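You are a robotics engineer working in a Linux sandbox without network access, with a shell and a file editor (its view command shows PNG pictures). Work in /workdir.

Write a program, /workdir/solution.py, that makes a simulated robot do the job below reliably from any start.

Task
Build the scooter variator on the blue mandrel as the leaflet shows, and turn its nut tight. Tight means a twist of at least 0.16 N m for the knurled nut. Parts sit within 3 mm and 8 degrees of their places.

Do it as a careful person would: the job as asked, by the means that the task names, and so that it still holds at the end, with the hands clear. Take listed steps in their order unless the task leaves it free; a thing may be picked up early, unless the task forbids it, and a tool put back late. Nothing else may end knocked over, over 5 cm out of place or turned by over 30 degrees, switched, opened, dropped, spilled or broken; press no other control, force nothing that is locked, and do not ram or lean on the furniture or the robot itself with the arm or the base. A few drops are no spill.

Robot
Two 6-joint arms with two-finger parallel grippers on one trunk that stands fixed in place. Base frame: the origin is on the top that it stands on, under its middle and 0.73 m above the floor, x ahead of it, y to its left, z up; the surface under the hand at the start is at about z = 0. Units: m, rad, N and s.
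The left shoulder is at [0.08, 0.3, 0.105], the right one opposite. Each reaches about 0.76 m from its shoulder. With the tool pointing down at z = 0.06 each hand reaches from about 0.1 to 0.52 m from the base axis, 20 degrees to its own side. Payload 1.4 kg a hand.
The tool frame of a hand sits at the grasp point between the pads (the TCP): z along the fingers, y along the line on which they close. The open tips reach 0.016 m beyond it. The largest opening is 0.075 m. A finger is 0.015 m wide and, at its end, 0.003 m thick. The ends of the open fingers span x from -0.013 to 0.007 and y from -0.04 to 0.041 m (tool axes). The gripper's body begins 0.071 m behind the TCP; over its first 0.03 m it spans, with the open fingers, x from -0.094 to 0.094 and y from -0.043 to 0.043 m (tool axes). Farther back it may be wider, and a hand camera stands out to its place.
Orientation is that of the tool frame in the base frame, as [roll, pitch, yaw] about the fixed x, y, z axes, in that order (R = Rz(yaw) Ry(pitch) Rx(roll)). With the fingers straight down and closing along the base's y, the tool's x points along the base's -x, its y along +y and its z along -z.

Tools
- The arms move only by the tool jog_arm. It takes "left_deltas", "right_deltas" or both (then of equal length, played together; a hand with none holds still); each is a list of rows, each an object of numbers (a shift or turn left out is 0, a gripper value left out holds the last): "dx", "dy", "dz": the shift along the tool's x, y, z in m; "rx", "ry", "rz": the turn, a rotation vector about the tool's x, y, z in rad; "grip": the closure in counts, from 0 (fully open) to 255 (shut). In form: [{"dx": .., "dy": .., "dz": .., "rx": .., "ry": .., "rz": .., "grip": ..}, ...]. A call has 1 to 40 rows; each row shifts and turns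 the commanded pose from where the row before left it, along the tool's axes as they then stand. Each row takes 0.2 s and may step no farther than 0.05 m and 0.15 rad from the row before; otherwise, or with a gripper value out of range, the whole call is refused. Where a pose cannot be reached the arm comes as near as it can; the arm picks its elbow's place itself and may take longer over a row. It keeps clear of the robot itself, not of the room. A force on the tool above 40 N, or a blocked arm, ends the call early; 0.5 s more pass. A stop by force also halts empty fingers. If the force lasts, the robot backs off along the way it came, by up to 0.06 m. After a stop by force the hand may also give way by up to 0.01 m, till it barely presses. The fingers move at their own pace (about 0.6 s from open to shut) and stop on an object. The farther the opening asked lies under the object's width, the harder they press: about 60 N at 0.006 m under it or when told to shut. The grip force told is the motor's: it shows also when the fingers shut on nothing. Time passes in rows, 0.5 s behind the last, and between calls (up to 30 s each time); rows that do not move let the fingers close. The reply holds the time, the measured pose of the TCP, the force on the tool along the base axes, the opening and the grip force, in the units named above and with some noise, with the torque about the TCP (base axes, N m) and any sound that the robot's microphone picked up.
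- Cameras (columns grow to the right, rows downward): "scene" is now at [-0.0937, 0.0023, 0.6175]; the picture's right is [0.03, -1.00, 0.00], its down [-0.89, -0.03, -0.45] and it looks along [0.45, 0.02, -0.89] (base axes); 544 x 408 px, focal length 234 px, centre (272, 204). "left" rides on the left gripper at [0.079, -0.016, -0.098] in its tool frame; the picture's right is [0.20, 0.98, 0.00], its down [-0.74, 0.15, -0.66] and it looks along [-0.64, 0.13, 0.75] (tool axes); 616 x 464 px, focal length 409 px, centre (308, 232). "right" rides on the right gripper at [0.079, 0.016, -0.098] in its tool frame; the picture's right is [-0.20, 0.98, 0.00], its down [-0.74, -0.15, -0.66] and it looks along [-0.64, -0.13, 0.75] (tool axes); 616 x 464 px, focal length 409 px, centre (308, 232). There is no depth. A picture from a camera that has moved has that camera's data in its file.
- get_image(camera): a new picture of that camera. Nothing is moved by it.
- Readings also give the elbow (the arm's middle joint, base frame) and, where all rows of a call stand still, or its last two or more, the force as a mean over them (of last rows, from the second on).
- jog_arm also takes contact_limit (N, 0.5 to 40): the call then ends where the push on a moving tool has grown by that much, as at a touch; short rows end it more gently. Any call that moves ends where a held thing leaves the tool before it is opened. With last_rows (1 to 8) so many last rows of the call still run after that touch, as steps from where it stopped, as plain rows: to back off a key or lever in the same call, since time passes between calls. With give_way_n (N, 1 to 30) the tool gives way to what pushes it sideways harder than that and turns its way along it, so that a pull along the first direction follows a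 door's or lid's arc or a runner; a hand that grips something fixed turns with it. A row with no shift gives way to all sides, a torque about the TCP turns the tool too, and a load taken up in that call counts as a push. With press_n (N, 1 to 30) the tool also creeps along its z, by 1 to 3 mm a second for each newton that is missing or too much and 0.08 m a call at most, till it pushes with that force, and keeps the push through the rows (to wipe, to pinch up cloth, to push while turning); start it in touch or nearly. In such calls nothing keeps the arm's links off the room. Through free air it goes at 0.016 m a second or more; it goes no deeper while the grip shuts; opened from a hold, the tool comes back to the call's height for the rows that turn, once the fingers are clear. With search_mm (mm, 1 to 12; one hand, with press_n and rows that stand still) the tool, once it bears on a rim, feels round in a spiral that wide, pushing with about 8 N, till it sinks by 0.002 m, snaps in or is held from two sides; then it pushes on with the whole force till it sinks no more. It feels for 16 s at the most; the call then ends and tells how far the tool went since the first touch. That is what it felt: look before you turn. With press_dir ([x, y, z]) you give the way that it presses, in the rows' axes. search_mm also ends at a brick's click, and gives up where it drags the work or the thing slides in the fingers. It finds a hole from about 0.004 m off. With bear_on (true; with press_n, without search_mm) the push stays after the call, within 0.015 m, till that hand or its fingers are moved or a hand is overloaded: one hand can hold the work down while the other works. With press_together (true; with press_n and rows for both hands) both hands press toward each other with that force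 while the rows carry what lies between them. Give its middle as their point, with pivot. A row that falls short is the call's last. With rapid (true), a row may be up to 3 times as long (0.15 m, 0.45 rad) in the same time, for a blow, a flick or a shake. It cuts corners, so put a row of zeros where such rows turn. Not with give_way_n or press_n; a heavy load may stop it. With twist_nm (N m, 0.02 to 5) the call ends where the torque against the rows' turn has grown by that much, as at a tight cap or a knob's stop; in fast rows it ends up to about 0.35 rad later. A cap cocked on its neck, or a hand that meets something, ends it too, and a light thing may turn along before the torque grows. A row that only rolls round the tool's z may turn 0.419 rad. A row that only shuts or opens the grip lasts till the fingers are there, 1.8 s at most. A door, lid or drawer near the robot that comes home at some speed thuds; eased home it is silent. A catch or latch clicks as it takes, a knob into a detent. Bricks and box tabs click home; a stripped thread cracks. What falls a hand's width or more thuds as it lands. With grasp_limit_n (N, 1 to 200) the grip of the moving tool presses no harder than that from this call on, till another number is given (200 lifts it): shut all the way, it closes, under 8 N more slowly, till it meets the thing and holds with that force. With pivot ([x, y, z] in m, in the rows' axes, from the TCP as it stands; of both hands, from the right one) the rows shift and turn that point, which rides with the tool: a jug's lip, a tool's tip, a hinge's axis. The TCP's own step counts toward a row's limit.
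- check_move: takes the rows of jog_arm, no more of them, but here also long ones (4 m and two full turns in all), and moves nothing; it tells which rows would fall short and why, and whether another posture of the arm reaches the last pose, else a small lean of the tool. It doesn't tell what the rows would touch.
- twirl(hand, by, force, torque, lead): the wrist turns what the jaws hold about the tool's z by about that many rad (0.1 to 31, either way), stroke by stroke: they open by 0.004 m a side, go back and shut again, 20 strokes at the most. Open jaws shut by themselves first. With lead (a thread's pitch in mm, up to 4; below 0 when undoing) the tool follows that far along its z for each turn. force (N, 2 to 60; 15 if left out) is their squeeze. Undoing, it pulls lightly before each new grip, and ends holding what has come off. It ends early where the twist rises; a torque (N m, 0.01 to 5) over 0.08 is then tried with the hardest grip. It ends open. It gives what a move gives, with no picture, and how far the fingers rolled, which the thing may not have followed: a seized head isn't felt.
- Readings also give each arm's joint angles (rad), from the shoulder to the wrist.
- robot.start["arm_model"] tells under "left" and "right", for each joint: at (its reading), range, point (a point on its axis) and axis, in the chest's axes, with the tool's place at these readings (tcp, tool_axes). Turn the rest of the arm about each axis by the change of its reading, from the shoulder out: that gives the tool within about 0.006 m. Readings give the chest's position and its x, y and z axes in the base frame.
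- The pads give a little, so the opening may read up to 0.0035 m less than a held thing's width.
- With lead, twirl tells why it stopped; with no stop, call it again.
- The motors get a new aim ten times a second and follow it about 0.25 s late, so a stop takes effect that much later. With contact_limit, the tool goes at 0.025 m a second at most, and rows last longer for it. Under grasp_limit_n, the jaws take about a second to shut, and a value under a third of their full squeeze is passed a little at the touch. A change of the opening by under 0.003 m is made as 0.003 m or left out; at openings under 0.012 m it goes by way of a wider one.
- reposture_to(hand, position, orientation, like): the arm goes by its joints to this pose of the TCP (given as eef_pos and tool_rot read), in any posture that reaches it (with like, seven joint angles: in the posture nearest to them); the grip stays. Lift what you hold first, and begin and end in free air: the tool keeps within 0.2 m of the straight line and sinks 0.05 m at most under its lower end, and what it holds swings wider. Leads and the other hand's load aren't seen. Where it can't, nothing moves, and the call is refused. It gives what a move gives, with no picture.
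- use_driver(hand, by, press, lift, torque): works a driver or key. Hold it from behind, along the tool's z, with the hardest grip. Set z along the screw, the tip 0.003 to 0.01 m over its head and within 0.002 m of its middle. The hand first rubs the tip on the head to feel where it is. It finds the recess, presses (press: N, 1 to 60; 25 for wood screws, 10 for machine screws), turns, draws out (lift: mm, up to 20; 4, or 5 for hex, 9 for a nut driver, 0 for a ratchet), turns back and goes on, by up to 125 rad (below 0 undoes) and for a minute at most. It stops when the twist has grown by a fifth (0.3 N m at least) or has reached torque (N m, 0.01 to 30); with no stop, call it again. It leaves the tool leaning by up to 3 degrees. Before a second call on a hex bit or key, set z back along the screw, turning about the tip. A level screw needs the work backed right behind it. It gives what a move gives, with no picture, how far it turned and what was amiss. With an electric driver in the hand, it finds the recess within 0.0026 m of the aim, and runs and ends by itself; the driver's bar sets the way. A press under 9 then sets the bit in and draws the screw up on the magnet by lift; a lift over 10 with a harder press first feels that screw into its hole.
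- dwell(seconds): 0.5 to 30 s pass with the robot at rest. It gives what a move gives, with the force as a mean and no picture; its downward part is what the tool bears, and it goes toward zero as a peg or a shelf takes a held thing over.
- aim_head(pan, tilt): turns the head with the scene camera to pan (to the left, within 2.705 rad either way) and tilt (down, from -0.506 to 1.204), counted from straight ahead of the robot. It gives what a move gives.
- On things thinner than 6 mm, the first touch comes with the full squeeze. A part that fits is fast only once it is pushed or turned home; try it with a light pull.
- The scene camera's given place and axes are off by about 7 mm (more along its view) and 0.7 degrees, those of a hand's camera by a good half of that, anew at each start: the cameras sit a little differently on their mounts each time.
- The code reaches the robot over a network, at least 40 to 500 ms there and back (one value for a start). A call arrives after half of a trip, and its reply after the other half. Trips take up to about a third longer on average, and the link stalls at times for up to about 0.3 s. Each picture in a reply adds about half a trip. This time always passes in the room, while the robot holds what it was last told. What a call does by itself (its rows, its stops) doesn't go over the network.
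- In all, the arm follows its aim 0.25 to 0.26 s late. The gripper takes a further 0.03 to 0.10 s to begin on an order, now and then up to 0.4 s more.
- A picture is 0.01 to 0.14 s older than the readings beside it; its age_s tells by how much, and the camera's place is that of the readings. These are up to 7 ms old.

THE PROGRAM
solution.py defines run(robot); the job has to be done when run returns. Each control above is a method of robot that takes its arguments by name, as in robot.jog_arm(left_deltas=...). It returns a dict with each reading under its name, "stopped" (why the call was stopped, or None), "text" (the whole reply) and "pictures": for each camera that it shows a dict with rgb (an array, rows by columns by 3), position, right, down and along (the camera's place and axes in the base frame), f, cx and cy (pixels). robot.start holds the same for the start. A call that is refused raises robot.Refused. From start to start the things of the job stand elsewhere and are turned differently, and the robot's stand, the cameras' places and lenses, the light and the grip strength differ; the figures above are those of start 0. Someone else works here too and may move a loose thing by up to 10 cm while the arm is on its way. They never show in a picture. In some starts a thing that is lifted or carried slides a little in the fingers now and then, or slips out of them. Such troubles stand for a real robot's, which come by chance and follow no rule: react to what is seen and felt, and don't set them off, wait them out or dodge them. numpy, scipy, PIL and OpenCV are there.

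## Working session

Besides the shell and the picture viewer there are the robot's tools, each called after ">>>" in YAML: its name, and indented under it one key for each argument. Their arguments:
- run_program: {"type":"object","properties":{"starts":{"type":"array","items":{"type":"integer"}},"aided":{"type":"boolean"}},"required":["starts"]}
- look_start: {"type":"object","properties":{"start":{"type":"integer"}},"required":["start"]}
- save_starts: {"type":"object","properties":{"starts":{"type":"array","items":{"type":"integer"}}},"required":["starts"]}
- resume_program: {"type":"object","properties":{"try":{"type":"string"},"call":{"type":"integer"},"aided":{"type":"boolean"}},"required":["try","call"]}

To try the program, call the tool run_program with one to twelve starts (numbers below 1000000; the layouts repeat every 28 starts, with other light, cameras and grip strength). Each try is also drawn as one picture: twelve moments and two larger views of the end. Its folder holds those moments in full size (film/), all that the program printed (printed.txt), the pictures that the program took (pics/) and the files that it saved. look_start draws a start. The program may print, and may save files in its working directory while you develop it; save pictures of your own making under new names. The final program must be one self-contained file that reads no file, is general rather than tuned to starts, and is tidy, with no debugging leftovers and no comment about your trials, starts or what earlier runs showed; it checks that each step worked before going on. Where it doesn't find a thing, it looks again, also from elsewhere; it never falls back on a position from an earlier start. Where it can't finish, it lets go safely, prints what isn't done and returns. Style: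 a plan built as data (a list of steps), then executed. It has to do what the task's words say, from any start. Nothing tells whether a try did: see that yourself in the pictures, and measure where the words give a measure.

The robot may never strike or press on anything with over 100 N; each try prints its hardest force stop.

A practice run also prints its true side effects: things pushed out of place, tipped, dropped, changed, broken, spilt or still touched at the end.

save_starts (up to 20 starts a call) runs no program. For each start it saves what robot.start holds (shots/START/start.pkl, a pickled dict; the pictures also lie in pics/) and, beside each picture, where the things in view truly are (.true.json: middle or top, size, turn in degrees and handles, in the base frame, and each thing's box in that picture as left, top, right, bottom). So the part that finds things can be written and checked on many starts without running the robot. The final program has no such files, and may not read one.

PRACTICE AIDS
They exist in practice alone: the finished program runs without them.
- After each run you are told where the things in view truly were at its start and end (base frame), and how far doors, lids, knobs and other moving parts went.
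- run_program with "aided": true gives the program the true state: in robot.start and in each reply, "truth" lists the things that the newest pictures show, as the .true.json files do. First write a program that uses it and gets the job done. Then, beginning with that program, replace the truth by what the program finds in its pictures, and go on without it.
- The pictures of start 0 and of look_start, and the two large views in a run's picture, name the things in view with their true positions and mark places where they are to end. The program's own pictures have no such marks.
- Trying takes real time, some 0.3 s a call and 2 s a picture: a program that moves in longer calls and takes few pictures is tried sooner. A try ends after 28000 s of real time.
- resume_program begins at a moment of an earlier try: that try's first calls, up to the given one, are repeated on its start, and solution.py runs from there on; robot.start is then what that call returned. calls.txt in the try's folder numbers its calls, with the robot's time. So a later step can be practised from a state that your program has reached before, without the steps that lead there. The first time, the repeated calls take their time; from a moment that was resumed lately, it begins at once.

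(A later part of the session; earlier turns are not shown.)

```bash
cd /workdir && cat src/d_arm.py src/e_view.py src/f_calib.py
```

```text
# ---------------------------------------------------------------- the arms

JOINTS_LOW = np.array([-2.583, -1.536, 0.035, -1.536, 0.25, -2.059])
JOINTS_HIGH = np.array([3.019, 2.059, 3.054, 1.536, 2.89, 2.059])
UPPER_ARM, FOREARM, FOREARM_BEND, WRIST_LINK = 0.264, np.hypot(0.245, 0.06), np.arctan2(0.06, 0.245), 0.074
WRIST_TO_TCP = np.array([0.044, 0.0, 0.1663])
JOINT_PLAY = np.array([0.007, 0.017, 0.018, 0.021, 0.019, 0.014])
USUAL_LAG = np.array([[-8, 0, -21, -24, -16, -14], [7, 5, 14, 23, 16, 13]]) * 1e-3
LAG_BY_REACH = np.array([[0, -23, 0, 0, 0, 0], [0, 12.5, 0, 0, 0, 0]]) * 1e-3
STIFFNESS = np.array([80, 80, 80, 10, 10, 10])
SAG = np.array([[0, 5, 0, 0, 0, 0], [0, 2.8, 3.2, 0, 0, 0], [0, 1.4, 1.7, 4.5, 0, 0]]) * 1e-3
WIDEST = 0.075

TIPS = np.array([0.0, 0.0, 0.012])
FINGER_TIP = Hull(block((-6.7, 7.1), (0, 2), (15.5,)), block((-28, 7.3), (0, 6.3), (-13.5,)))
FINGER = Hull(block((-28, 7.3), (0, 6.3), (-13.5,)), block((-62, 7.4), (1, 22.5), (-52,)),
              block((-80, 7.4), (2, 25), (-71,)))
FINGER_ROOM = Hull(FINGER.corners / MM, block((-28, 7.3), (-4.5,), (-17,)), block((-80, 7.4), (-4.5,), (-71,)))
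HAND = [Hull(block((-94, 8), (-46, 46), (-100, -71)), block((-84, -60), (-46, 46), (-57,))),
        Hull(drum(35, (-200, -100), -44, 8)), Hull(block((-15, 102), (-32, 32), (-125, -92)))]


def sag(q):
    """How far the joints give under the arm's weight."""
    return np.sin(np.cumsum(q[..., 1:4], -1) - [0, FOREARM_BEND, 0]) @ SAG


class Arm:
    """One arm: its kinematics, corrected by the calibration, and moves that make up for the joints' friction."""

    def __init__(self, robot, name):
        self.robot, self.name = robot, name
        self.side = 1 if name == 'left' else -1
        self.base = np.array([0.06, 0.3 * self.side, 0.0])
        self.offsets, self.shift = np.zeros(6), np.zeros(3)
        self.lag = USUAL_LAG
        self.read(robot.start)
        self.command = self.first_joints = self.q
        self.given_mount = self.nominal(self.q).inv() @ camera_pose(robot.start['pictures'][name])
        self.mount = self.rough_mount = self.given_mount
        self.bench_tint = None
        self.held = self.in_hand = self.width = None
        self.way_out, self.mishaps = [], []

    def links(self, q):
        """The places of the shoulder, the elbow, the forearm's end and the wrist."""
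        angles = np.array([q[1], q[1] + q[2] - FOREARM_BEND, q[1] + q[2] + q[3]])
        lengths = np.array([UPPER_ARM, FOREARM, WRIST_LINK])
        r, z = np.cumsum([0.02, *lengths * np.sin(angles)]), np.cumsum([0.105, *lengths * np.cos(angles)])
        return self.base + np.c_[r * np.cos(q[0]), -self.side * r * np.sin(q[0]), z]

    def nominal(self, q):
        R = (rot_z(-self.side * q[0]) @ rot_y(q[1] + q[2] + q[3] - np.pi) @ rot_x(self.side * (q[4] - np.pi / 2))
             @ rot_z(self.side * q[5]) @ DOWN)
        return Pose(self.links(q)[-1] + R @ WRIST_TO_TCP, R)

    def nominal_joints(self, pose):
        """The joint angles for a pose or an array of poses; NaN where the arm is too short."""
        wrist = pose.p - pose.R @ WRIST_TO_TCP - self.base
        heading = bearing(wrist)
        c, s, axes = np.cos(heading)[..., None], np.sin(heading)[..., None], pose.R @ DOWN
        ahead, aside = c * axes[..., 0, :] + s * axes[..., 1, :], c * axes[..., 1, :] - s * axes[..., 0, :]
        pitch = np.arctan2(ahead[..., 2], axes[..., 2, 2]) + np.pi
        r = norm(wrist[..., :2]) - 0.02 - WRIST_LINK * np.sin(pitch)
        z = wrist[..., 2] - 0.105 - WRIST_LINK * np.cos(pitch)
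        cosine = (r * r + z * z - UPPER_ARM ** 2 - FOREARM ** 2) / (2 * UPPER_ARM * FOREARM)
        bend = np.arccos(np.where(abs(cosine) < 0.97, cosine, np.nan))
        shoulder = np.arctan2(r, z) - np.arctan2(FOREARM * np.sin(bend), UPPER_ARM + FOREARM * np.cos(bend))
        elbow = bend + FOREARM_BEND
        return np.stack([-self.side * heading, shoulder, elbow, pitch - shoulder - elbow,
                         np.pi / 2 - self.side * np.arcsin(np.clip(aside[..., 2], -1, 1)),
                         self.side * np.arctan2(aside[..., 0], aside[..., 1])], -1)

    def pose(self, q=None):
        """Where the tool truly is at these readings."""
        q = self.q if q is None else q
        return self.nominal(q + self.offsets + sag(q)).shifted(self.shift)

    def joints(self, pose):
        q = self.nominal_joints(pose.shifted(-self.shift)) - self.offsets
        return q - sag(q)

    @staticmethod
    def leeway(q):
        """How far the joints are from their limits, less their play; negative where they cannot go."""
        limits = (np.minimum(q - JOINTS_LOW, JOINTS_HIGH - q) - JOINT_PLAY).min(-1)
        wrist = np.max([1.62 - abs(q[..., 5]), 1.05 - q[..., 3], (q[..., 4] - np.pi / 2) * np.sign(q[..., 5]) + 0.12], 0)
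        return np.nan_to_num(np.minimum(limits, wrist), nan=-1.0)

    def read(self, reply):
        self.reading = Pose(reply[self.name + '_eef_pos'],
                            Rotation.from_euler('xyz', reply[self.name + '_tool_rot']).as_matrix())
        self.q, self.gap = self.nominal_joints(self.reading), reply[self.name + '_finger_gap']
        self.angles = list(reply[self.name + '_joint angles'])

    def rows(self, commands):
        """Rows of jog_arm that lead through these joint commands, and the command at the end of each."""
        rows, ends, last = [], [], self.command
        for command in commands:
            for count in itertools.count(1):
                between = np.linspace(last, command, count + 1)
                steps = [self.nominal(a).inv() @ self.nominal(b) - Pose() for a, b in zip(between, between[1:])]
                if all(norm(step[:3]) < 0.048 and norm(step[3:]) < 0.145 for step in steps):
                    break
            rows += [dict(zip(('dx', 'dy', 'dz', 'rx', 'ry', 'rz'), step.tolist())) for step in steps]
            ends += list(between[1:])
            last = command
        return rows, ends

    def send(self, commands, **options):
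        """Plays the commands; a stop that was asked for by an option is told in the reply, any other is a trouble."""
        rows, ends = self.rows(commands)
        for first in range(0, len(rows), 40):
            reply = self.robot.jog_arm(**{self.name + '_deltas': rows[first:first + 40]}, **options)
            self.read(reply)
            self.command = ends[first:first + 40][-1]
            if reply['stopped'] or 'out of reach' in reply['text']:
                self.command = self.q
                if 'commanded pose is now' not in reply['text']:
                    self.anchor()
                if 'amount asked' in (reply['stopped'] or ''):
                    break
                raise Trouble(f"the {self.name} arm stopped: {reply['stopped'] or 'out of reach'}")
        if self.held and not self.is_holding():
            raise Trouble(f'the {self.held.kind.name} has slipped out')
        return reply

    def anchor(self):
        """Makes sure that the robot's commanded pose is the one that is reckoned with here."""
        pose = self.nominal(self.command)
        try:
            self.read(self.robot.reposture_to(hand=self.name, position=pose.p.tolist(), like=self.angles,
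                                              orientation=Rotation.from_matrix(pose.R).as_euler('xyz').tolist()))
        except self.robot.Refused as refusal:
            print(f'The {self.name} arm keeps its aim: {refusal}')

    def is_holding(self):
        return self.width - 5 * MM < self.gap < self.width + 4 * MM

    def burden(self, q):
        """How much farther the soft joints must be told to go to bear the held part."""
        if not self.held:
            return np.zeros(6)
        middle = self.in_hand(self.held.kind.shape.middle)
        rises = np.array([self.nominal(q + step)(middle)[2] for step in 1e-4 * np.eye(6)]) - self.nominal(q)(middle)[2]
        return self.held.kind.weight * rises / 1e-4 / STIFFNESS

    def lags(self, q):
        """By how much the commands have to lead the joints downward and upward; the shoulder's friction grows with reach."""
        return self.lag + LAG_BY_REACH * (np.sin(q[1]) + np.sin(q[1] + q[2] - FOREARM_BEND)) + self.burden(q)

    def commands(self, path):
        """Commands that lead each joint in the way that it has to go, or leave it stuck; and these ways."""
        commands, ways, last = [], np.zeros(6), self.q
        for q in path:
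            moving = abs(q - last) > 0.0015
            ways, last = np.where(moving, np.sign(q - last), ways), np.where(moving, q, last)
            down, up = self.lags(q)
            commands.append(np.clip(q + (up + down) / 2 + ways * (up - down) / 2, JOINTS_LOW + 0.004, JOINTS_HIGH - 0.004))
        return commands, ways

    def follow(self, path, learn=0.0, rest=2, **options):
        """Moves through these joint readings; a short move through free air may teach the lags."""
        commands, ways = self.commands(path)
        before = self.q, self.command, self.lag.copy()  #DEV
        reply = self.send(commands + commands[-1:] * rest, **options)
        joints(sys._getframe(1).f_code.co_name, self, before, path, commands, ways, learn, self.burden(path[-1]))  #DEV
        surprise = learn * np.clip(path[-1] - self.q, -0.01, 0.01)
        self.lag = np.clip(self.lag + np.where([ways < 0, ways > 0], surprise, 0), USUAL_LAG - 0.012, USUAL_LAG + 0.012)
        return reply

    def line(self, goal, step):
        """The joint readings along a straight way to the goal."""
        here = self.pose()
        twist = goal - here
        count = int(max(norm(twist[:3]) / step, norm(twist[3:]) / 0.08)) + 1
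        path = self.joints(Pose.stack([here.nudged(twist * k / count) for k in range(1, count + 1)]))
        if self.leeway(path).min() < -0.03:
            raise Trouble(f'the {self.name} arm cannot reach')
        return list(path)

    def go_straight(self, goal, step=10 * MM, **options):
        return self.follow(self.line(goal, step), **options)

    def settle(self, goal, within=(1.2 * MM, 1.2 * MM), point=TIPS, tries=6, side=UP, anew=False, learn=0.25):
        """Lands the joints that are off, again and again, till a point of the tool reads as at the goal.

        The joints stick and slip, so each backs off and comes anew, as the tool comes from that side.
        The tolerances are those along the arm and across it.
        """
        q = self.joints(goal)
        if self.leeway(q) < -0.03:
            raise Trouble(f'the {self.name} arm cannot reach')
        descent = np.nan_to_num(q - self.joints(goal.shifted(6 * MM * unit(side))))
        ways = np.where(abs(descent) > 1e-3, np.sign(descent), 1)
        for attempt in range(tries):
            error = (goal(point) - self.pose()(point)) @ rot_z(-self.side * q[0])
            askew = (abs(q - self.q) > 0.012) | (anew and attempt == 0)
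            along, across = abs(error[0]) > within[0] or abs(error[2]) > 1.5 * MM, abs(error[1]) > within[1]
            off = askew | np.array([across, along, along, along, across, across])
            if not off.any():
                break
            if attempt == 3:
                self.anchor()
            back = np.where(off, q - ways * np.maximum(abs(descent), 0.01), self.q)
            self.follow([back, back, np.where(off, q, self.q)], learn)

    def grip(self, gap, **options):
        counts = int(np.clip(round(255 * (1 - gap / WIDEST)), 0, 255))
        self.read(self.robot.jog_arm(**{self.name + '_deltas': [{'grip': counts}]}, **options))

    def picture(self):
        return self.robot.get_image(camera=self.name)['pictures'][self.name]

    def look(self):
        return View(self.picture(), self)

    def clearance(self, q, gap, obstacles, load=None):
        """The room, up to 30 mm, between the obstacle points or the bench and the arm with its load (hull, in hand)."""
        tool = self.pose(q)
        near = (obstacles - tool.p) @ tool.R
        near = near[(near[:, 2] < (0.14 if load else 0.046)) & (abs(near[:, :2]) < 0.135).all(1)]
        beside = near[(abs(near[:, 1]) < gap / 2 + 0.055) & (near[:, 0] < 0.037) & (near[:, 2] < 0.046)]
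        beside[:, 1] = abs(beside[:, 1]) - gap / 2
        behind = near[near[:, 2] < -0.04]
        rooms = [30 * MM]
        for hull, points, allowance, reach in ([(FINGER_TIP, beside, 0, gap / 2), (FINGER_ROOM, beside, 0.7 * MM, gap / 2)]
                                               + [(hull, behind, 4 * MM, 0) for hull in HAND]):
            lowest = tool.p[2] + min((hull.corners * [1, side, 1] + [0, side * reach, 0]).dot(tool.R[2]).min()
                                     for side in (1, -1))
            rooms.append(min(hull.distance(points), lowest) - allowance)
        if load:
            hull, in_hand = load
            rooms += [hull.distance(in_hand.inv()(near)), (tool @ in_hand)(hull.corners)[:, 2].min()]
        links = self.links(q + self.offsets)[1:] + self.shift
        high = obstacles[obstacles[:, 2] > links[:, 2].min() - 0.07]
        return min(rooms + [min(distance_to_line(high, a, b), b[2]) - 0.04 for a, b in zip(links, links[1:])])

    def load(self):
        return self.held and (self.held.kind.shape.hull, self.in_hand)

    def sweep(self, a, b, step):
        """Joint readings from a to b, no more than about a step apart at any point of the hand."""
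        poses = [self.pose(q) for q in np.linspace(a, b, 5)]
        length = sum(max(norm((y - x)[:3]), 0.27 * norm((y - x)[3:])) for x, y in zip(poses, poses[1:]))
        return list(np.linspace(a, b, int(length / step) + 2)[1:])

    def detours(self, a, b):
        """Lists of joint readings to pass on the way from a to b, the plainest first."""
        def lifted(q, by):
            return np.clip(q - by * np.array([0, 1, -0.25, 0, 0, 0]), JOINTS_LOW + 0.1, JOINTS_HIGH - 0.1)

        yield []
        for by in (0.15, 0.3, 0.5, 0.8):
            yield from ([lifted((a + b) / 2, 1.5 * by)], [lifted(a, by)], [lifted(b, by)],
                        [lifted(a, by), lifted(b, by)])
        chance = np.random.default_rng(0)
        for _ in range(150):
            yield [lifted(q + chance.normal(0, 0.25, 6), chance.uniform(0, 0.9)) for q in (a, b)]

    def room(self, q, obstacles):
        return self.clearance(q, self.gap, obstacles, self.load())

    def way_up(self, q, obstacles):
        """Joint readings from these straight upward, as far as that gains the room that it takes to travel."""
        if self.leeway(q) < -0.03:
            raise Trouble(f'the {self.name} arm cannot reach')
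        path, room = [q], self.room(q, obstacles)
        for height in np.arange(1, 9) * 10 * MM:
            higher = self.joints(self.pose(q).raised(height))
            if room > 10 * MM or self.leeway(higher) < 0 or (more := self.room(higher, obstacles)) < room - MM:
                break
            path, room = path + [higher], more
        return path

    def cross(self, goal, obstacles):
        """Goes to these joint readings on a way that keeps clear of the obstacles."""
< truncated lines 278-304 >
...lf.pose(down[0]), (2 * MM, 2 * MM), tries=2)
            self.follow(down[1:])

    def posture(self, heading, radius, height, lean):
        """The joint readings for a tool that leans outward at this place."""
        return self.joints(Pose(self.base + rot_z(heading) @ [radius, 0, height], rot_z(heading) @ rot_y(-lean) @ DOWN))

    def rise(self):
        """Lifts the hand straight up from where it starts."""
        self.anchor()
        out = self.pose().p - self.base
        self.go_straight(self.pose(self.posture(bearing(out), norm(out[:2]), 0.24, 35 * DEG)), 20 * MM)

    def park(self, obstacles):
        q = self.posture(self.side * 50 * DEG, 0.27, 0.3, 40 * DEG)
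        if abs(q - self.q).max() > 0.1:
            self.travel(q, obstacles)

    def viewpoint(self, target, distance, heading, tilt, roll):
        """The joint readings at which the camera sees the target past the fingers, along a ray tilted from plumb."""
        ray = unit(self.mount.R @ [0, -0.27, 1])
        across = unit(np.cross(ray, [1, 0, 0]))
        in_tool = np.c_[np.cross(across, ray), across, ray]
        ahead = bearing(target - self.base)
        in_room = rot_z(ahead + heading) @ rot_y(-tilt) @ rot_z(roll - heading) @ DOWN
        R = in_room @ in_tool.T
        return self.joints(Pose(target - distance * in_room[:, 2] - R @ self.mount.p, R))
# ---------------------------------------------------------------- pictures

FAINT_EDGE = 0.03 ** 2


def camera_pose(picture):
    axes = np.c_[picture['right'], picture['down'], picture['along']]
    return Pose(picture['position'], Rotation.from_matrix(axes).as_matrix())


def fade(x, none, full):
    return np.clip((x - none) / (full - none), 0, 1)


def tint(rgb):
    """Red over green, green over blue, and the brightness; all as logarithms."""
    return cv2.transform(cv2.log(np.float32(rgb) + 6), np.array([[1, -1, 0], [0, 1, -1], [1 / 3] * 3]))


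COLOURS = dict(
    bench=lambda red, yellow, light: (fade(abs(red - 0.25 * yellow), 0.11, 0.06) * fade(abs(yellow - 0.08), 0.26, 0.17)
                                      * fade(abs(light + 0.15), 0.95, 0.75)),
    grey=lambda red, yellow, light: fade(red, -0.08, -0.16) * fade(abs(yellow + 0.19), 0.26, 0.16),
    white=lambda red, yellow, light: fade(red, -0.05, -0.12) * fade(abs(yellow + 0.1), 0.25, 0.15) * fade(light, 0, 0.4),
    gold=lambda red, yellow, light: fade(yellow - 1.3 * red, 0.2, 0.33) * fade(red, 0.3, 0.2),
    wood=lambda red, yellow, light: fade(abs(red - 0.25 * yellow), 0.11, 0.06) * fade(light + 2 * yellow, 0.2, 0.45),
    orange=lambda red, yellow, light: fade(red, 0.18, 0.35),
    blue=lambda red, yellow, light: fade(yellow + red, -0.65, -0.9))


class View:
    """A picture with the true pose of its camera; a hand's picture also knows the arm's readings."""

    def __init__(self, picture, arm=None):
        self.rgb, self.f = np.asarray(picture['rgb'], np.uint8), picture['f']
        self.centre = np.array([picture['cx'], picture['cy']]) - 0.5
        self.size = np.array(self.rgb.shape[1::-1])
        self.camera, self.arm = camera_pose(picture), arm
        self.bench_tint = arm and arm.bench_tint
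        if arm:
            self.q, self.gap = arm.q, arm.gap
            self.place(arm.pose(self.q))

    def place(self, tool):
        self.tool, self.camera = tool, tool @ self.arm.mount

    def project(self, points):
        local = (points - self.camera.p) @ self.camera.R
        return self.f * local[..., :2] / np.maximum(local[..., 2:], 0.01) + self.centre

    def rays(self, pixels):
        """Unit rays through these pixels, in the camera's axes."""
        return unit(np.c_[(pixels - self.centre) / self.f, np.ones(len(pixels))])

    def fingers(self):
        """The hulls of the fingers with their poses; one finger is the mirror image of the other."""
        return [(hull, self.tool @ Pose([0, side * self.gap / 2, 0], np.diag([1, side, 1])))
                for side in (1, -1) for hull in (FINGER_TIP, FINGER)] if self.arm else []

    def shows(self, points, margin=0.7 * MM):
        """Tells which points lie in the picture and are not behind the fingers."""
        pixels = self.project(points)
        seen = (pixels > 3).all(1) & (pixels < self.size * [1, 0.82 if self.arm else 1] - 4).all(1)
        for hull, pose in self.fingers():
            seen &= ~hull.hides(pose.inv()(points), pose.inv()(self.camera.p), margin)
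        return seen

    def clear_pixels(self):
        """A mask of the pixels that show nothing of the hand."""
        mask = np.ones(self.rgb.shape[:2], np.uint8)
        for hull, pose in self.fingers():
            cv2.fillConvexPoly(mask, cv2.convexHull(self.project(pose(hull.corners)).astype(np.int32)), 0)
            mask[int(0.84 * self.size[1]):] = 0
        return cv2.erode(mask, np.ones((21, 21)))

    def colours(self, *names):
        """How much each pixel has these colours, which are judged against the bench's."""
        channels = [channel - bench for channel, bench in zip(cv2.split(tint(cv2.blur(self.rgb, (3, 3)))), self.bench_tint)]
        return [COLOURS[name](*channels) for name in names]

    def tint_at(self, points):
        column, row = self.project(points[self.shows(points)]).round().astype(int).T
        return tint(self.rgb)[row, column]

    def from_above(self, image, grid, height):
        """The image as it falls on a level grid at this height."""
        to_camera = self.camera.R.T @ np.c_[[0, grid.cell, 0], [grid.cell, 0, 0], [*grid.corner, height] - self.camera.p]
        to_pixels = np.array([[self.f, 0, self.centre[0]], [0, self.f, self.centre[1]], [0, 0, 1]]) @ to_camera
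        warped = cv2.warpPerspective(image, to_pixels, grid.shape[::-1], flags=cv2.INTER_LINEAR | cv2.WARP_INVERSE_MAP)
        rows, columns = np.ogrid[:grid.shape[0], :grid.shape[1]]
        return warped * (to_camera[2, 0] * columns + to_camera[2, 2] > -to_camera[2, 1] * rows)


class Grid:
    """Level cells over a stretch of the bench."""

    def __init__(self, corner, size, cell):
        self.corner, self.cell, self.shape = np.array(corner), cell, tuple(int(s / cell) for s in size)
        self.xy = self.corner + cell * np.dstack(np.indices(self.shape))


class Edges:
    """The strength and the direction of the edges in a piece of a picture."""

    def __init__(self, view, points, margin):
        pixels = view.project(points)
        self.corner = np.clip(pixels.min(0) - margin, 0, view.size - 8).astype(int)
        far = np.clip(pixels.max(0) + margin, self.corner + 8, view.size).astype(int)
        piece = cv2.GaussianBlur(np.float32(view.rgb[self.corner[1]:far[1], self.corner[0]:far[0]]), (0, 0), 0.6)
        light = 8 * (cv2.GaussianBlur(piece.mean(-1), (0, 0), 3) + 40)
        x, y = cv2.Sobel(piece, -1, 1, 0), cv2.Sobel(piece, -1, 0, 1)
        tensor = np.dstack([(x * x - y * y).sum(-1), 2 * (x * y).sum(-1), (x * x + y * y).sum(-1)])
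        self.tensor = tensor / light[..., None] ** 2

    def sample(self, image, pixels, normals):
        """The part of the image's edges that runs across the normals, and its last channel."""
        x, y = normals.T[..., None]
        values = cv2.remap(image, np.float32(pixels - self.corner), None, cv2.INTER_LINEAR)
        return values[..., 0] * (x * x - y * y) + values[..., 1] * 2 * x * y, values[..., 2]

    def softened(self, blur):
        return cv2.GaussianBlur(self.tensor / (self.tensor[..., 2:] + 2 * FAINT_EDGE), (0, 0), blur)

    def nearest(self, pixels, normals, reach):
        """How far along its normal each pixel is from a fitting edge, and how good that edge is."""
        steps = np.arange(-reach - 0.5, reach + 0.6, 0.5)
        across, total = self.sample(self.tensor, pixels[:, None] + steps[:, None] * normals[:, None], normals)
        strength = np.sqrt(np.maximum(across + total, 0))
        before, here, after = (strength[:, :-2], strength[:, 1:-1], strength[:, 2:])
        quality = (here > before) * (here >= after) * np.maximum(across / (total + FAINT_EDGE), 0)[:, 1:-1] ** 2
        quality = quality * np.exp(-(1.2 * steps[1:-1] / reach) ** 2)
        rows, best = np.arange(len(pixels)), quality.argmax(1)
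        around = np.clip(best[:, None] + np.arange(-1, 4), 0, len(steps) - 1)
        peak = strength[rows[:, None], around]
        peak = np.maximum(peak - 0.6 * peak[:, 2:3], 0) + 1e-9
        return (peak * steps[around]).sum(1) / peak.sum(1), quality[rows, best]
# ---------------------------------------------------------------- calibration

class OpenFingers:
    """The edges of the wide open fingers as a hand's camera sees them, in the tool's frame."""

    CORNERS = np.array([(7.4, 18.04, -42), (7.28, 6.29, -13.58), (7.07, 1.66, 13.09), (7.07, -1.14, 13.09),
                        (-6.74, -1.14, 11.75), (-46.45, 0.97, -35)]) + [0, WIDEST / 2 / MM, 0]

    def __init__(self):
        lines = [(a * [1, side, 1], b * [1, side, 1], count) for side in (1, -1)
                 for a, b, count in zip(self.CORNERS, self.CORNERS[1:], (22, 22, 3, 8, 25))]
        self.points = np.concatenate([np.linspace(a, b, count + 4)[2:-2] for a, b, count in lines]) * MM
        self.tangents = np.concatenate([[unit(b - a)] * count for a, b, count in lines])
        self.hull, self.middle, self.radius, self.height = Hull(self.points / MM), TIPS, 0.06, 0.06

    def outline(self, _eye):
        return self.points, self.tangents


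def find_fingers(arm, pictures):
    """Corrects the camera's mount so that the open fingers appear where the best of these pictures has them."""
    fingers, fits = OpenFingers(), []
    for picture in pictures:
        view = View(picture)
        view.camera = arm.given_mount
        poses = [Pose(unit(TIPS - view.camera.p) * depth * MM) for depth in range(-12, 13, 2)]
        fits.append(locate(fingers, poses, [view], 12 * MM, freedom((3, 3, 3), (0.4, 0.4, 0.4)), axes=view.camera.R.T[:2]))
    best = max(fits, key=lambda found: found.score)
    note('fingers', arm.name, round(best.score, 2), (best.pose(TIPS) - TIPS) * 1e3)  #DEV
    if best.score > 0.5:
        arm.mount = arm.rough_mount = best.pose.inv() @ arm.given_mount


def features(view):
    grey = cv2.GaussianBlur(cv2.cvtColor(view.rgb, cv2.COLOR_RGB2GRAY), (0, 0), 0.9)
    keys, marks = cv2.SIFT_create(900, contrastThreshold=0.01).detectAndCompute(
        cv2.createCLAHE(3, (4, 4)).apply(grey), view.clear_pixels())
    if len(keys) < 2:
        return None
    rays = view.rays(np.array([key.pt for key in keys]) - 0.25)
    return rays, np.sqrt(marks / marks.sum(1, keepdims=True)), np.array([key.size for key in keys])


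def matched_features(views):
    """Rows of: the two views' numbers, the ray in each of them, the feature's size, and its height if it is known."""
    found = [(number, seen) for number, seen in enumerate(map(features, views)) if seen]
    rows = []
    for (i, (rays_i, marks_i, size_i)), (j, (rays_j, marks_j, size_j)) in itertools.combinations(found, 2):
        likeness = marks_i @ marks_j.T
        best = likeness.argmax(1)
        second, first = np.partition(likeness, -2, axis=1)[:, -2:].T
        a = np.flatnonzero((likeness.argmax(0)[best] == np.arange(len(best))) & (1 - first < 0.6 * (1 - second)))
        b = best[a]
        rows.append(np.c_[0 * a + i, 0 * a + j, rays_i[a], rays_j[b], np.maximum(size_i[a], size_j[b]), np.nan * a])
    return np.concatenate(rows)


def ray_miss(origin_a, ray_a, origin_b, ray_b, height):
    """The angles by which two rays miss each other and a known height, and whether they meet in front of the cameras."""
    normal, between = np.cross(ray_a, ray_b), origin_b - origin_a
    spread = norm(normal) + 1e-9
    far_a, far_b = ((np.cross(between, ray) * normal).sum(1) / spread ** 2 for ray in (ray_b, ray_a))
    sound = (np.minimum(far_a, far_b) > 0.08) & (np.maximum(far_a, far_b) < 1.3) & (spread > 0.08)
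    above = (origin_a[:, 2] + far_a * ray_a[:, 2] + origin_b[:, 2] + far_b * ray_b[:, 2]) / 2 - height
    misses = np.c_[(between * normal).sum(1) / spread, np.nan_to_num(above) * spread]
    return misses / (np.hypot(far_a, far_b)[:, None] + 1e-9), sound[:, None]


def calibrate(arms, views, matches):
    """Finds the joint offsets and camera mounts under which the rays to common features meet.

    The unknowns are, for each arm, six offsets, the mount's twist and a shift, and for each view the joints' backlash.
    """
    pair, size, height = matches[:, :2].astype(int), matches[:, 8:9], matches[:, 9]
    spread = np.r_[np.tile([4, 6, 6, 60, 40, 40, 0.3, 0.3, 0.3, 6, 6, 6, 2, 2, 2], len(arms)),
                   np.tile([3, 1.5, 1.5, 2.5, 3, 4], len(views))] * 1e-3
    values = np.zeros(len(spread))
    owns = [np.r_[15 * arms.index(view.arm) + np.arange(15), 15 * len(arms) + 6 * k + np.arange(6)]
            for k, view in enumerate(views)]

    def camera(view, own):
        arm = view.arm
        arm.offsets, arm.mount = own[:6], nudge_about(arm.rough_mount, own[6:12], TIPS)
        arm.shift = own[12:15] + arm.nominal(arm.first_joints).p - arm.nominal(arm.first_joints + own[:6]).p
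        view.place(arm.pose(view.q + own[15:]))
        return view.camera

    for turn in range(22):
        if turn % 7 == 0:
            by_unknown = np.zeros((6 * len(views), len(values)))
            for k, (view, own) in enumerate(zip(views, owns)):
                now = camera(view, values[own])
                by_unknown[6 * k:6 * k + 6, own] = np.transpose(
                    [camera(view, values[own] + 1e-5 * step) - now for step in np.eye(21)]) / 1e-5
        cameras = Pose.stack([camera(view, values[own]) for view, own in zip(views, owns)])
        lines = [part for end, rays in ((0, matches[:, 2:5]), (1, matches[:, 5:8]))
                 for part in (cameras.p[pair[:, end]], np.einsum('nij,nj->ni', cameras.R[pair[:, end]], rays))]
        miss, sound = ray_miss(*lines, height)
        by_camera = []
        for k, step in itertools.product(range(4), 1e-6 * np.eye(3)):
            moved = lines[k] + (np.cross(step, lines[k]) if k % 2 else step)
            by_camera.append((ray_miss(*lines[:k], moved, *lines[k + 1:], height)[0] - miss) / 1e-6)
        scale = max(0.0008, 0.05 * 0.7 ** turn) * np.maximum(1, size / 5)
        weight = sound / (1 + (miss / scale / 1.5) ** 2) / scale / 2
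        columns = np.repeat(6 * pair[:, :, None] + np.arange(6), 2, axis=0).ravel()
        slopes = coo_matrix(((np.dstack(by_camera) * weight[..., None]).ravel(),
                             (np.repeat(np.arange(miss.size), 12), columns)), (miss.size, 6 * len(views))).tocsr()
        values -= np.linalg.solve(by_unknown.T @ (slopes.T @ slopes).toarray() @ by_unknown + np.diag(spread ** -2),
                                  by_unknown.T @ (slopes.T @ (miss * weight).ravel()) + values / spread ** 2)
    for view, own in zip(views, owns):
        camera(view, values[own])
    return int((sound & (abs(miss) < 2 * scale)).all(1).sum())
```

```bash
cd /workdir && sed -n 274,308p src/d_arm.py; cat src/g_fit.py src/h_bench.py src/i_survey.py
```

```text
        return path

    def cross(self, goal, obstacles):
        """Goes to these joint readings on a way that keeps clear of the obstacles."""
        ends = [(self.pose(q), self.room(q, obstacles)) for q in (self.q, goal)]

        def is_clear(q):
            here = self.pose(q)
            need = min(18 * MM, *(has - 1.5 * MM + 0.12 * norm(here.p - end.p) for end, has in ends))
            return self.room(q, obstacles) >= need

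        for vias in self.detours(self.q, goal):
            legs = list(zip([self.q] + vias, vias + [goal]))
            if all(is_clear(q) for a, b in legs for q in self.sweep(a, b, 15 * MM)):
                path = [q for a, b in legs for q in self.sweep(a, b, 34 * MM) + [b]]
                path[-2] = 0.8 * path[-1] + 0.2 * (path[-3] if len(path) > 2 else self.q)
                rows = self.rows(self.commands(path)[0])[0]
                if 'every row' in self.robot.check_move(**{self.name + '_deltas': rows[:40]})['text']:
                    self.follow(path)
                    return self.anchor()
        raise Trouble(f'the {self.name} arm finds no free way')

    def travel(self, goal, obstacles, stay_above=False):
        """Goes to these joint readings; where there is little room, it leaves upward and arrives from above."""
        down = self.way_up(goal, obstacles)[::-1]
        up = self.way_up(self.q, obstacles)[1:] if self.leeway(self.q) > 0 else []
        if up:
            self.follow(up)
        self.cross(down[0], obstacles)
        if down[1:] and not stay_above:
            self.settle(self.pose(down[0]), (2 * MM, 2 * MM), tries=2)
            self.follow(down[1:])

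    def posture(self, heading, radius, height, lean):
        """The joint readings for a tool that leans outward at this place."""
# ---------------------------------------------------------------- fitting shapes to pictures

LEVEL = np.eye(3)[:2]


def freedom(shift, turn, axes=np.eye(3)):
    """How far a pose may be off along (mm) and about (degrees) these axes, as the columns of a matrix of twists."""
    return np.kron(np.eye(2), axes) * np.r_[np.multiply(shift, MM), np.multiply(turn, DEG)]


def nudge_about(pose, twist, pivot):
    return Pose(pivot).nudged(twist) @ pose.shifted(-pivot)


def visible_edges(shape, pose, view, screens, margin=0.7 * MM):
    """The shape's edge points and tangents, in its own frame, that the view shows past the screens (shape, pose)."""
    points, tangents = shape.outline(pose.inv()(view.camera.p))
    seen = view.shows(pose(points), margin)
    for screen, place in screens:
        seen[seen] = ~screen.hides(place.inv()(pose(points[seen])), place.inv()(view.camera.p))
    seen &= norm(np.cross(tangents, unit(points - pose.inv()(view.camera.p)))) > 0.2
    return points[seen], tangents[seen]


def in_picture(view, pose, points, tangents):
    pixels = view.project(pose(points))
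    return pixels, unit((view.project(pose(points + 1e-4 * tangents)) - pixels)[:, ::-1] * [1e3, -1e3])


def screens_before(shape, pose, view, screens):
    """Those of the screens that may hide something of the shape."""
    middle, size = pose(shape.middle), shape.radius + shape.height / 2
    return [(screen, place) for screen, place in screens
            if screen.hull.hides(place.inv()([middle]), place.inv()(view.camera.p), size)[0]]


def search(shape, poses, views, reach, screens=(), axes=LEVEL):
    """Shifts the poses along two axes, within reach, to where their edges fit well; gives these poses, the best first."""
    step = np.clip(reach / 9, 0.6 * MM, max(1.2 * MM, shape.radius / 12))
    line = step * np.arange(-round(reach / step), round(reach / step) + 1)
    shifts = np.array(list(itertools.product(line, line))) @ axes
    sums, counts = np.zeros((len(poses), len(shifts))), np.zeros(len(poses))
    middle = poses[0](shape.middle)
    for view in views:
        moves = view.project(middle + shifts) - view.project(middle)
        edges = Edges(view, np.concatenate([pose(shape.hull.corners) for pose in poses]), abs(moves).max() + 6)
        field = edges.softened(max(0.5, 0.45 * step * view.f / norm(middle - view.camera.p)))
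        near, outlined = screens_before(shape, poses[0], view, screens), None
        for k, pose in enumerate(poses):
            if outlined is None or norm(pose.p - outlined.p) > 5 * MM or (pose.R * outlined.R).sum() < 2.985:
                outlined, (points, tangents) = pose, visible_edges(shape, pose, view, near, min(reach / 2, 2 * MM))
            every = len(points) // 300 + 1
            if len(points):
                pixels, normals = in_picture(view, pose, points[::every], tangents[::every])
                sums[k] += every * edges.sample(field, pixels[:, None] + moves, normals)[0].sum(0)
                counts[k] += len(points)
    scores = sums / (counts + 0.3 * counts.max() + 1)[:, None]
    peaks = scores == ndimage.maximum_filter(scores.reshape(-1, len(line), len(line)), (1, 5, 5)).reshape(scores.shape)
    return [poses[k].shifted(shifts[j]) for k, j in np.argwhere(peaks)[np.argsort(-scores[peaks])[:8]]]


Fit = namedtuple('Fit', 'pose score count')


def fit(shape, pose, views, free, screens=(), reaches=(4, 3, 2, 2, 1.5, 1.5), guess=None):
    """Moves the pose, as far as it is free, till the shape's edges lie on those in the pictures.

    With several views, each may also be a little off by itself. The guess, if given, is the middle of the freedom.
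    """
    pivot, guess = (guess or pose)(shape.middle), guess or pose
    values = np.zeros(6 + 2 * len(views))
    values[:6] = np.linalg.lstsq(free, pose.shifted(-pivot) @ Pose(guess.inv()(pivot)) - Pose(R=guess.R), 1e-6)[0]
    edges = [Edges(view, pose(shape.hull.corners), 20) for view in views]
    near = [screens_before(shape, pose, view, screens) for view in views]
    slack = 1.2 * (len(views) > 1)
    for turn, reach in enumerate(reaches):
        if turn % 3 == 0:
            seen = [visible_edges(shape, pose, view, screens) for view, screens in zip(views, near)]
        matrix, vector, qualities = np.eye(len(values)), -values, []
        for k, (view, (points, tangents)) in enumerate(zip(views, seen)):
            if len(points):
                own = np.r_[:6, 6 + 2 * k, 7 + 2 * k]
                pixels, normals = in_picture(view, pose, points, tangents)
                miss, quality = edges[k].nearest(pixels + slack * values[own[6:]], normals, reach)
                local = (pose(points) - view.camera.p) @ view.camera.R
                pull = np.c_[normals, -(normals * local[:, :2]).sum(1) / local[:, 2]] * view.f / local[:, 2:]
                pull = pull @ view.camera.R.T
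                slopes = np.c_[np.c_[pull, np.cross(pose(points) - pose(shape.middle), pull)] @ free, slack * normals]
                weighted = slopes.T * quality / (1 + (2 * miss / reach) ** 2)
                matrix[np.ix_(own, own)] += weighted @ slopes
                vector[own] += weighted @ miss
                qualities.append(quality)
        values = values + np.linalg.solve(matrix, vector)
        pose = nudge_about(guess, free @ values[:6], pivot)
    qualities = np.concatenate([[], *qualities])
    return Fit(pose, qualities.sum() / (len(qualities) + 10), len(qualities))


def locate(shape, poses, views, reach, free, screens=(), axes=LEVEL, count=4, **options):
    """The best of the fits that begin at the likeliest shifts of these poses."""
    return max((fit(shape, pose, views, free, screens, **options)
                for pose in search(shape, poses, views, reach, screens, axes)[:count]), key=lambda found: found.score)
# ---------------------------------------------------------------- the bench

def column(foot, top, radius):
    return np.array([[x + centre[0], y + centre[1], centre[2]]
                     for centre in np.linspace(foot, top, int(norm(np.subtract(top, foot)) / 0.012) + 2)
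                     for x, y in ring(radius, int(radius / 0.002))])


ROBOT_BODY = np.concatenate([column((0.007, 0, 0.004), (0.007, 0, 0.012), 0.056), column((0.007, 0, 0), (-0.16, 0, 0.6), 0.032),
                   *(column((0.06, y, 0), (0.06, y, 0.14), 0.05) for y in (0.3, -0.3)),
                   *(column((0.06, y - 0.07, 0.004), (0.06, y + 0.07, 0.004), 0.04) for y in (0.3, -0.3))])
LYING = freedom((8, 8, 1), (0, 0, 15))
PLAIN = 0.38


def ring_mean(image, inner, outer):
    distance = norm(np.dstack(np.indices((2 * int(outer) + 1,) * 2)) - int(outer))
    kernel = np.float32((distance >= inner) & (distance <= outer))
    return cv2.filter2D(image, -1, kernel / kernel.sum())


def colour_spots(kind, views, grid):
    """Places where a patch of the kind's size and colour has bare bench round it, the plainest first."""
    height = kind.heights[0] + min(0.8 * kind.shape.height, 25 * MM)
    sums = np.zeros((3, *grid.shape), np.float32)
    for view in views:
        weight = (1 + ((grid.xy - view.camera.p[:2]) ** 2).sum(-1) / (view.camera.p[2] - height) ** 2) ** -3
        clear = np.float32(view.clear_pixels())
        for total, image in zip(sums, (*view.colours(kind.colour, 'bench'), 1)):
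            total += weight * view.from_above(clear * image, grid, height)
    (colour, bare), radius = sums[:2] / (sums[2] + 0.02), kind.shape.radius / grid.cell
    around = 1.2 * radius + 2, 1.2 * radius + 7
    strength = (ring_mean(colour, 0, radius) - 0.5 * ring_mean(colour, *around)) * ring_mean(bare, *around)
    peaks = (strength > 0.06) & (strength == ndimage.maximum_filter(strength, int(1.2 * radius)))
    return grid.xy[peaks][np.argsort(-strength[peaks])]


def best_views(views, shape, pose, count):
    """The steepest and nearest of the views that show the shape."""
    worth = [view.shows(pose(shape.hull.corners)).mean() ** 2 * (view.camera.p - pose.p)[2]
             / norm(view.camera.p - pose.p) ** 2 for view in views]
    return [views[k] for k in np.argsort(worth)[::-1][:count] if worth[k] > 0.3 * max(worth)]


def colour_share(kind, pose, views):
    """How much of what is seen of the part's upper half has the kind's colour."""
    skin = kind.shape.skin[::len(kind.shape.skin) // 300 + 1]
    skin = skin[pose(skin)[:, 2] > pose.p[2] + 0.4 * min(kind.shape.height, 25 * MM) * pose.R[2, 2]]
    tints = [view.tint_at(pose(skin[~kind.shape.hides(skin, pose.inv()(view.camera.p))])) - view.bench_tint
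             for view in views]
    return COLOURS[kind.colour](*np.concatenate(tints).T).sum() / (sum(map(len, tints)) + 5)


class Group:
    """Several shapes that are fitted as one."""

    def __init__(self, members):
        self.members = members
        self.hull = Hull(*(pose(shape.hull.corners) / MM for shape, pose in members))
        self.radius, self.height = norm(self.hull.corners[:, :2]).max(), self.hull.corners[:, 2].max()
        self.middle = 0.8 * self.height * UP

    def outline(self, eye):
        edges = []
        for shape, pose in self.members:
            points, tangents = shape.outline(pose.inv()(eye))
            seen = np.ones(len(points), bool)
            for other, place in self.members:
                if place is not pose:
                    seen[seen] = ~other.hides(place.inv()(pose(points[seen])), place.inv()(eye))
            edges.append((pose(points[seen]), tangents[seen] @ pose.R.T))
        return map(np.concatenate, zip(*edges))


class Bench:
    """What is known of the bench: the parts and their rests, and points on whatever else stands there."""

    def __init__(self):
        self.parts, self.clutter, self.ground = [], ROBOT_BODY, np.zeros((0, 2))

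    def all(self, kind, fitted=None):
        return [part for part in self.parts if part.kind is kind and fitted in (None, part.fitted)]

    def screens(self, *without):
        return [(part.kind.shape, part.pose) for part in self.parts if part not in without and not part.lost]

    def obstacles(self, *without):
        return np.concatenate([self.clutter] + [pose(shape.skin) for shape, pose in self.screens(*without)])

    def examine(self, kind, xy, views, attitudes, reach, ignored=None):
        """Fits a part of this kind near the place; the score tells how well its edges and its colour agree."""
        stances = kind.stances(attitudes, xy, kind.heights)
        views, screens = best_views(views, kind.shape, stances[0], 5), self.screens(ignored)
        if not views:
            return Fit(stances[0], 0.0, 0)
        rough = search(kind.shape, stances, views[:3], reach, screens)
        fits = [fit(kind.shape, pose, views, LYING, screens) for pose in rough[:3]]
        best = max(fits, key=lambda found: found.score)
        return best._replace(score=best.score * fade(colour_share(kind, best.pose, views), -0.1, 0.35))

    def is_vacant(self, kind, pose, ignored=None):
        return all(norm((pose(kind.shape.middle) - part.middle)[:2]) > 0.7 * (kind.shape.radius + part.kind.shape.radius)
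                   for part in self.parts if part is not ignored and part.kind in KIT and kind in KIT)

    def find(self, kind, views, grid, count, attitudes, ignored=None):
        """Fits of the kind on the grid, apart from the parts that are known; the search ends at so many plain ones."""
        spots = [xy for xy in colour_spots(kind, views, grid)
                 if self.is_vacant(kind, kind.resting(attitudes[0], xy), ignored)]
        fits = []
        for xy in spots[:count + 11]:
            fits.append(self.examine(kind, xy, views, attitudes, 4 * MM + kind.shape.radius / 3.5, ignored))
            if len({tuple((found.pose.p / 0.02).round()) for found in fits if found.score > PLAIN}) >= count:
                break
        return [found for found in fits if self.is_vacant(kind, found.pose, ignored)]

    def missing(self):
        return {kind: count - len(self.all(kind)) for kind, count in KIT.items() if count > len(self.all(kind))}

    def take_stock(self, views, grid, rare=False):
        """Adds the missing parts that the views show, the large ones first."""
        for large in (True, False) if views else ():
            fits = [(found, kind) for kind, count in self.missing().items() if kind.large == large
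                    for found in self.find(kind, views, grid, count, kind.usual + kind.rare * rare)]
            for found, kind in sorted(fits, key=lambda pair: -pair[0].score):
                note('stock', kind.name, found.pose.p * 1e3, round(found.score, 2), kind in self.missing() and self.is_vacant(kind, found.pose)) if found.score > .25 else 0  #DEV
                if found.score > PLAIN and kind in self.missing() and self.is_vacant(kind, found.pose):
                    self.parts.append(Part(kind, found.pose))

    def matched_parts(self, views):
        """Matches for the calibration: the rays to the parts' middles, whose heights are known."""
        rows = []
        for part in self.parts:
            shape, screens, rays = part.kind.shape, self.screens(part), []
            pose = part.kind.resting(part.pose.R, part.middle[:2], part.support())
            for view in best_views(views, shape, pose, 9):
                found = locate(shape, [pose], [view], 8 * MM, freedom((8, 8, 0), (0, 0, 5)), screens, count=2)
                if found.score > 0.45 and view.shows(pose(shape.points)).mean() > 0.7:
                    rays.append((views.index(view), unit(view.camera.inv()(found.pose(shape.middle)))))
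            rows += [[i, j, *a, *b, 3, pose(shape.middle)[2]] for (i, a), (j, b) in itertools.combinations(rays, 2)]
        return np.reshape(rows, (-1, 10))

    def review(self, views):
        """Fits anew the loose parts that the views show plainly, and strikes off those that are no longer there."""
        for part in [part for part in self.parts if part.kind in KIT and not part.fitted and not part.aloft]:
            shape, screens = part.kind.shape, self.screens(part)
            plain = [view for view in views if norm(view.camera.p - part.middle) < 0.5 and view.shows(part.pose(shape.points)).mean() > 0.8
                     and not screens_before(shape, part.pose, view, screens)]
            if len(plain) > 1:
                attitudes = part.kind.usual + part.kind.rare * (not part.is_usual())
                found = self.examine(part.kind, part.middle[:2], views, attitudes, 5 * MM, part)
                note('review', part.kind.name, round(found.score, 2), (found.pose(shape.middle) - part.middle) * 1e3)  #DEV
                if found.score > PLAIN:
                    part.pose = found.pose
                elif found.score < 0.3:
                    self.parts.remove(part)

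    def add_rests(self, views, grid):
        racks = [found for found in self.find(RACK, views, grid, 1, RACK.usual) if found.score > 0.3]
        self.parts += [Part(RACK, found.pose) for found in racks[-1:]]
        for kind, rest in ((FIXED_PULLEY, PULLEY_REST), (SHIM, SHIM_REST)):
            for part in self.all(kind):
                if part.support() > 0:
                    stances = rest.stances(rest.usual, part.middle[:2], [0])
                    seen = best_views(views, rest.shape, stances[0], 4)
                    found = locate(rest.shape, stances, seen, 0.6 * MM, freedom((0.3, 0.3, 0), (0, 0, 8)), self.screens())
                    self.parts.append(Part(rest, found.pose))

    def map_clutter(self, views, grid):
        """Finds what else stands there: it is the space through which no view shows the bare bench or a known part."""
        levels = np.arange(5 * MM, 0.3, 7 * MM)
        free, ground = np.zeros((len(levels), *grid.shape), bool), np.zeros(grid.shape, np.uint8)
        for view in views:
            bare = np.uint8(view.colours('bench')[0] > 0.4)
            ground |= view.from_above(cv2.erode(bare, np.ones((15, 15))) * view.clear_pixels(), grid, 0.0) > 0
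            for shape, pose in self.screens():
                corners = pose(shape.points + 4 * MM * unit(shape.points - shape.middle))
                if view.camera.inv()(corners)[:, 2].min() > 0.05:
                    cv2.fillConvexPoly(bare, cv2.convexHull(view.project(corners).astype(np.int32)), 1)
            bare = cv2.morphologyEx(bare, cv2.MORPH_CLOSE, np.ones((5, 5))) * view.clear_pixels()
            _, labels, sizes, _ = cv2.connectedComponentsWithStats(bare)
            bare = bare * np.float32(sizes[labels, -1] > 6000)
            for level, height in zip(free, levels):
                level |= view.from_above(bare, grid, height) * (height < view.camera.p[2] - 0.03) > 0.9
        to_bare = ndimage.distance_transform_edt(~free[0]) * grid.cell
        self.ground = grid.xy[cv2.erode(cv2.morphologyEx(ground, cv2.MORPH_CLOSE, np.ones((9, 9))), np.ones((15, 15))) > 0]
        ground = cv2.erode(cv2.fillConvexPoly(ground, cv2.convexHull(cv2.findNonZero(ground)), 1), np.ones((7, 7)))
        solid = np.cumprod(~free, 0) & (levels[:, None, None] < 0.07 + 2.7 * to_bare)
        solid &= (ground | (grid.xy[..., 0] > 0.48)) & (grid.xy[..., 0] > 0.11)
        level, i, j = np.nonzero(solid & ~ndimage.binary_erosion(solid, border_value=1))
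        self.clutter = np.r_[ROBOT_BODY, np.c_[grid.xy[i, j], levels[level] + 3 * MM]]
# ---------------------------------------------------------------- the survey

def unknown_bench(middle):
    """Obstacle points that cover whatever may stand on the bench, for moves before it has been seen."""
    x, y = np.mgrid[-0.1:0.8:0.025, -0.9:0.9:0.025].reshape(2, -1)
    return np.r_[ROBOT_BODY, np.c_[x, y, np.maximum(np.interp(x, (0.45, 0.55), (0.15, 0.3)),
                                                    np.interp(middle - y, (0.38, 0.46), (0.15, 0.24)))]]


def bench_tint(views, middle):
    x, y = np.mgrid[0.12:0.42:0.005, -0.25:0.25:0.005].reshape(2, -1)
    return np.median(np.concatenate([view.tint_at(np.c_[x, y + middle, 0 * x]) for view in views]), 0)


def safe_view(arm, target, options, obstacles):
    """The joint readings for the first safe one of these views (distance, heading, tilt, roll) with a free sight."""
    around = obstacles[norm((obstacles - target)[:, :2]) > 60 * MM]
    for distance, *angles in options:
        q = arm.viewpoint(target, distance, *np.multiply(angles, DEG))
        if arm.leeway(q) > 0.03 and arm.clearance(q, 0.0, obstacles) > 20 * MM:
            if angles[1] < 46 or distance_to_line(around, target, arm.pose(q)(arm.mount.p)) > 20 * MM:
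                return q
    return None


def steep_view(arm, target, roll, obstacles, height=0.35):
    """The steepest safe view of a place on the bench, with the camera rolled to about this side."""
    options = sorted(itertools.product((0.35, 0.42, 0.3), range(-135, 181, 45), range(0, 46, 9), range(-150, 151, 20)),
                     key=lambda option: 200 * abs(option[0] - height) + option[2] + 0.1 * abs(option[3] - roll))
    return safe_view(arm, target, [(high / np.cos(tilt * DEG), heading, tilt, turn)
                                   for high, heading, tilt, turn in options], obstacles)


def close_view(arm, target, tilts, side, obstacles):
    """A close and safe view of a place, at one of these tilts from plumb and from about this side."""
    headings = sorted(range(-100, 101, 20), key=lambda heading: abs(heading - side))
    options = [(distance, heading, tilt, heading + roll) for some in (headings[:4], headings[4:])
               for tilt, distance, heading, roll in itertools.product(tilts, (0.2, 0.25, 0.3), some, (0, 30, -30, 60, -60))]
    return safe_view(arm, target, options, obstacles)


def bench_targets(arm, middle):
    """Places all over the arm's share of the bench."""
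    targets = [np.array([x, y, 0]) for x in (0.08, 0.24, 0.39, 0.53) for y in middle + np.linspace(-0.33, 0.3, 5)]
    return [p for p in targets if 0.12 < norm(p - arm.base) < 0.6 and p[1] * arm.side > -0.16]


def bench_stops(arm, middle, obstacles, shift=(0, 0)):
    """Steep views of the arm's share of the bench; a shift also changes their rolls."""
    return [steep_view(arm, p + [*shift, 0], 100 * (-1) ** k * np.cos(bearing(np.array(shift))), obstacles)
            for k, p in enumerate(bench_targets(arm, middle))]


def survey_stops(arm, middle, obstacles):
    """Steep views of the bench, and slanted ones that bring every joint into play."""
    stops = bench_stops(arm, middle, obstacles)
    if stops:
        heading = bearing(np.mean(bench_targets(arm, middle), 0) - arm.base)
        for radius, lean, swing, tip, roll in ((0.2, 15, 0, 0, 0), (0.3, 30, -20, -25, 10), (0.3, 30, 20, 25, -10),
                                               (0.33, 55, -15, 10, 75), (0.33, 55, 15, -10, -75), (0.2, 20, 0, 30, 50)):
            q = arm.posture(heading, radius, 0.23, lean * DEG) + np.array([swing, 0, 0, 0, tip, roll]) * DEG
            if arm.leeway(q) > 0.03 and arm.clearance(q, 0.0, obstacles) > 20 * MM:
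                stops.append(q)
    return stops


def mandrel_side(pictures):
    """The y of the bluest round patch that the head's pictures show on the bench; None if there is none."""
    views = [View(picture) for picture in pictures]
    for view in views:
        view.bench_tint = bench_tint(views, 0.05)
    spots = colour_spots(MANDREL, views, Grid((0.12, -0.5), (0.4, 1.15), 4 * MM))
    return spots[0][1] if len(spots) else None
```

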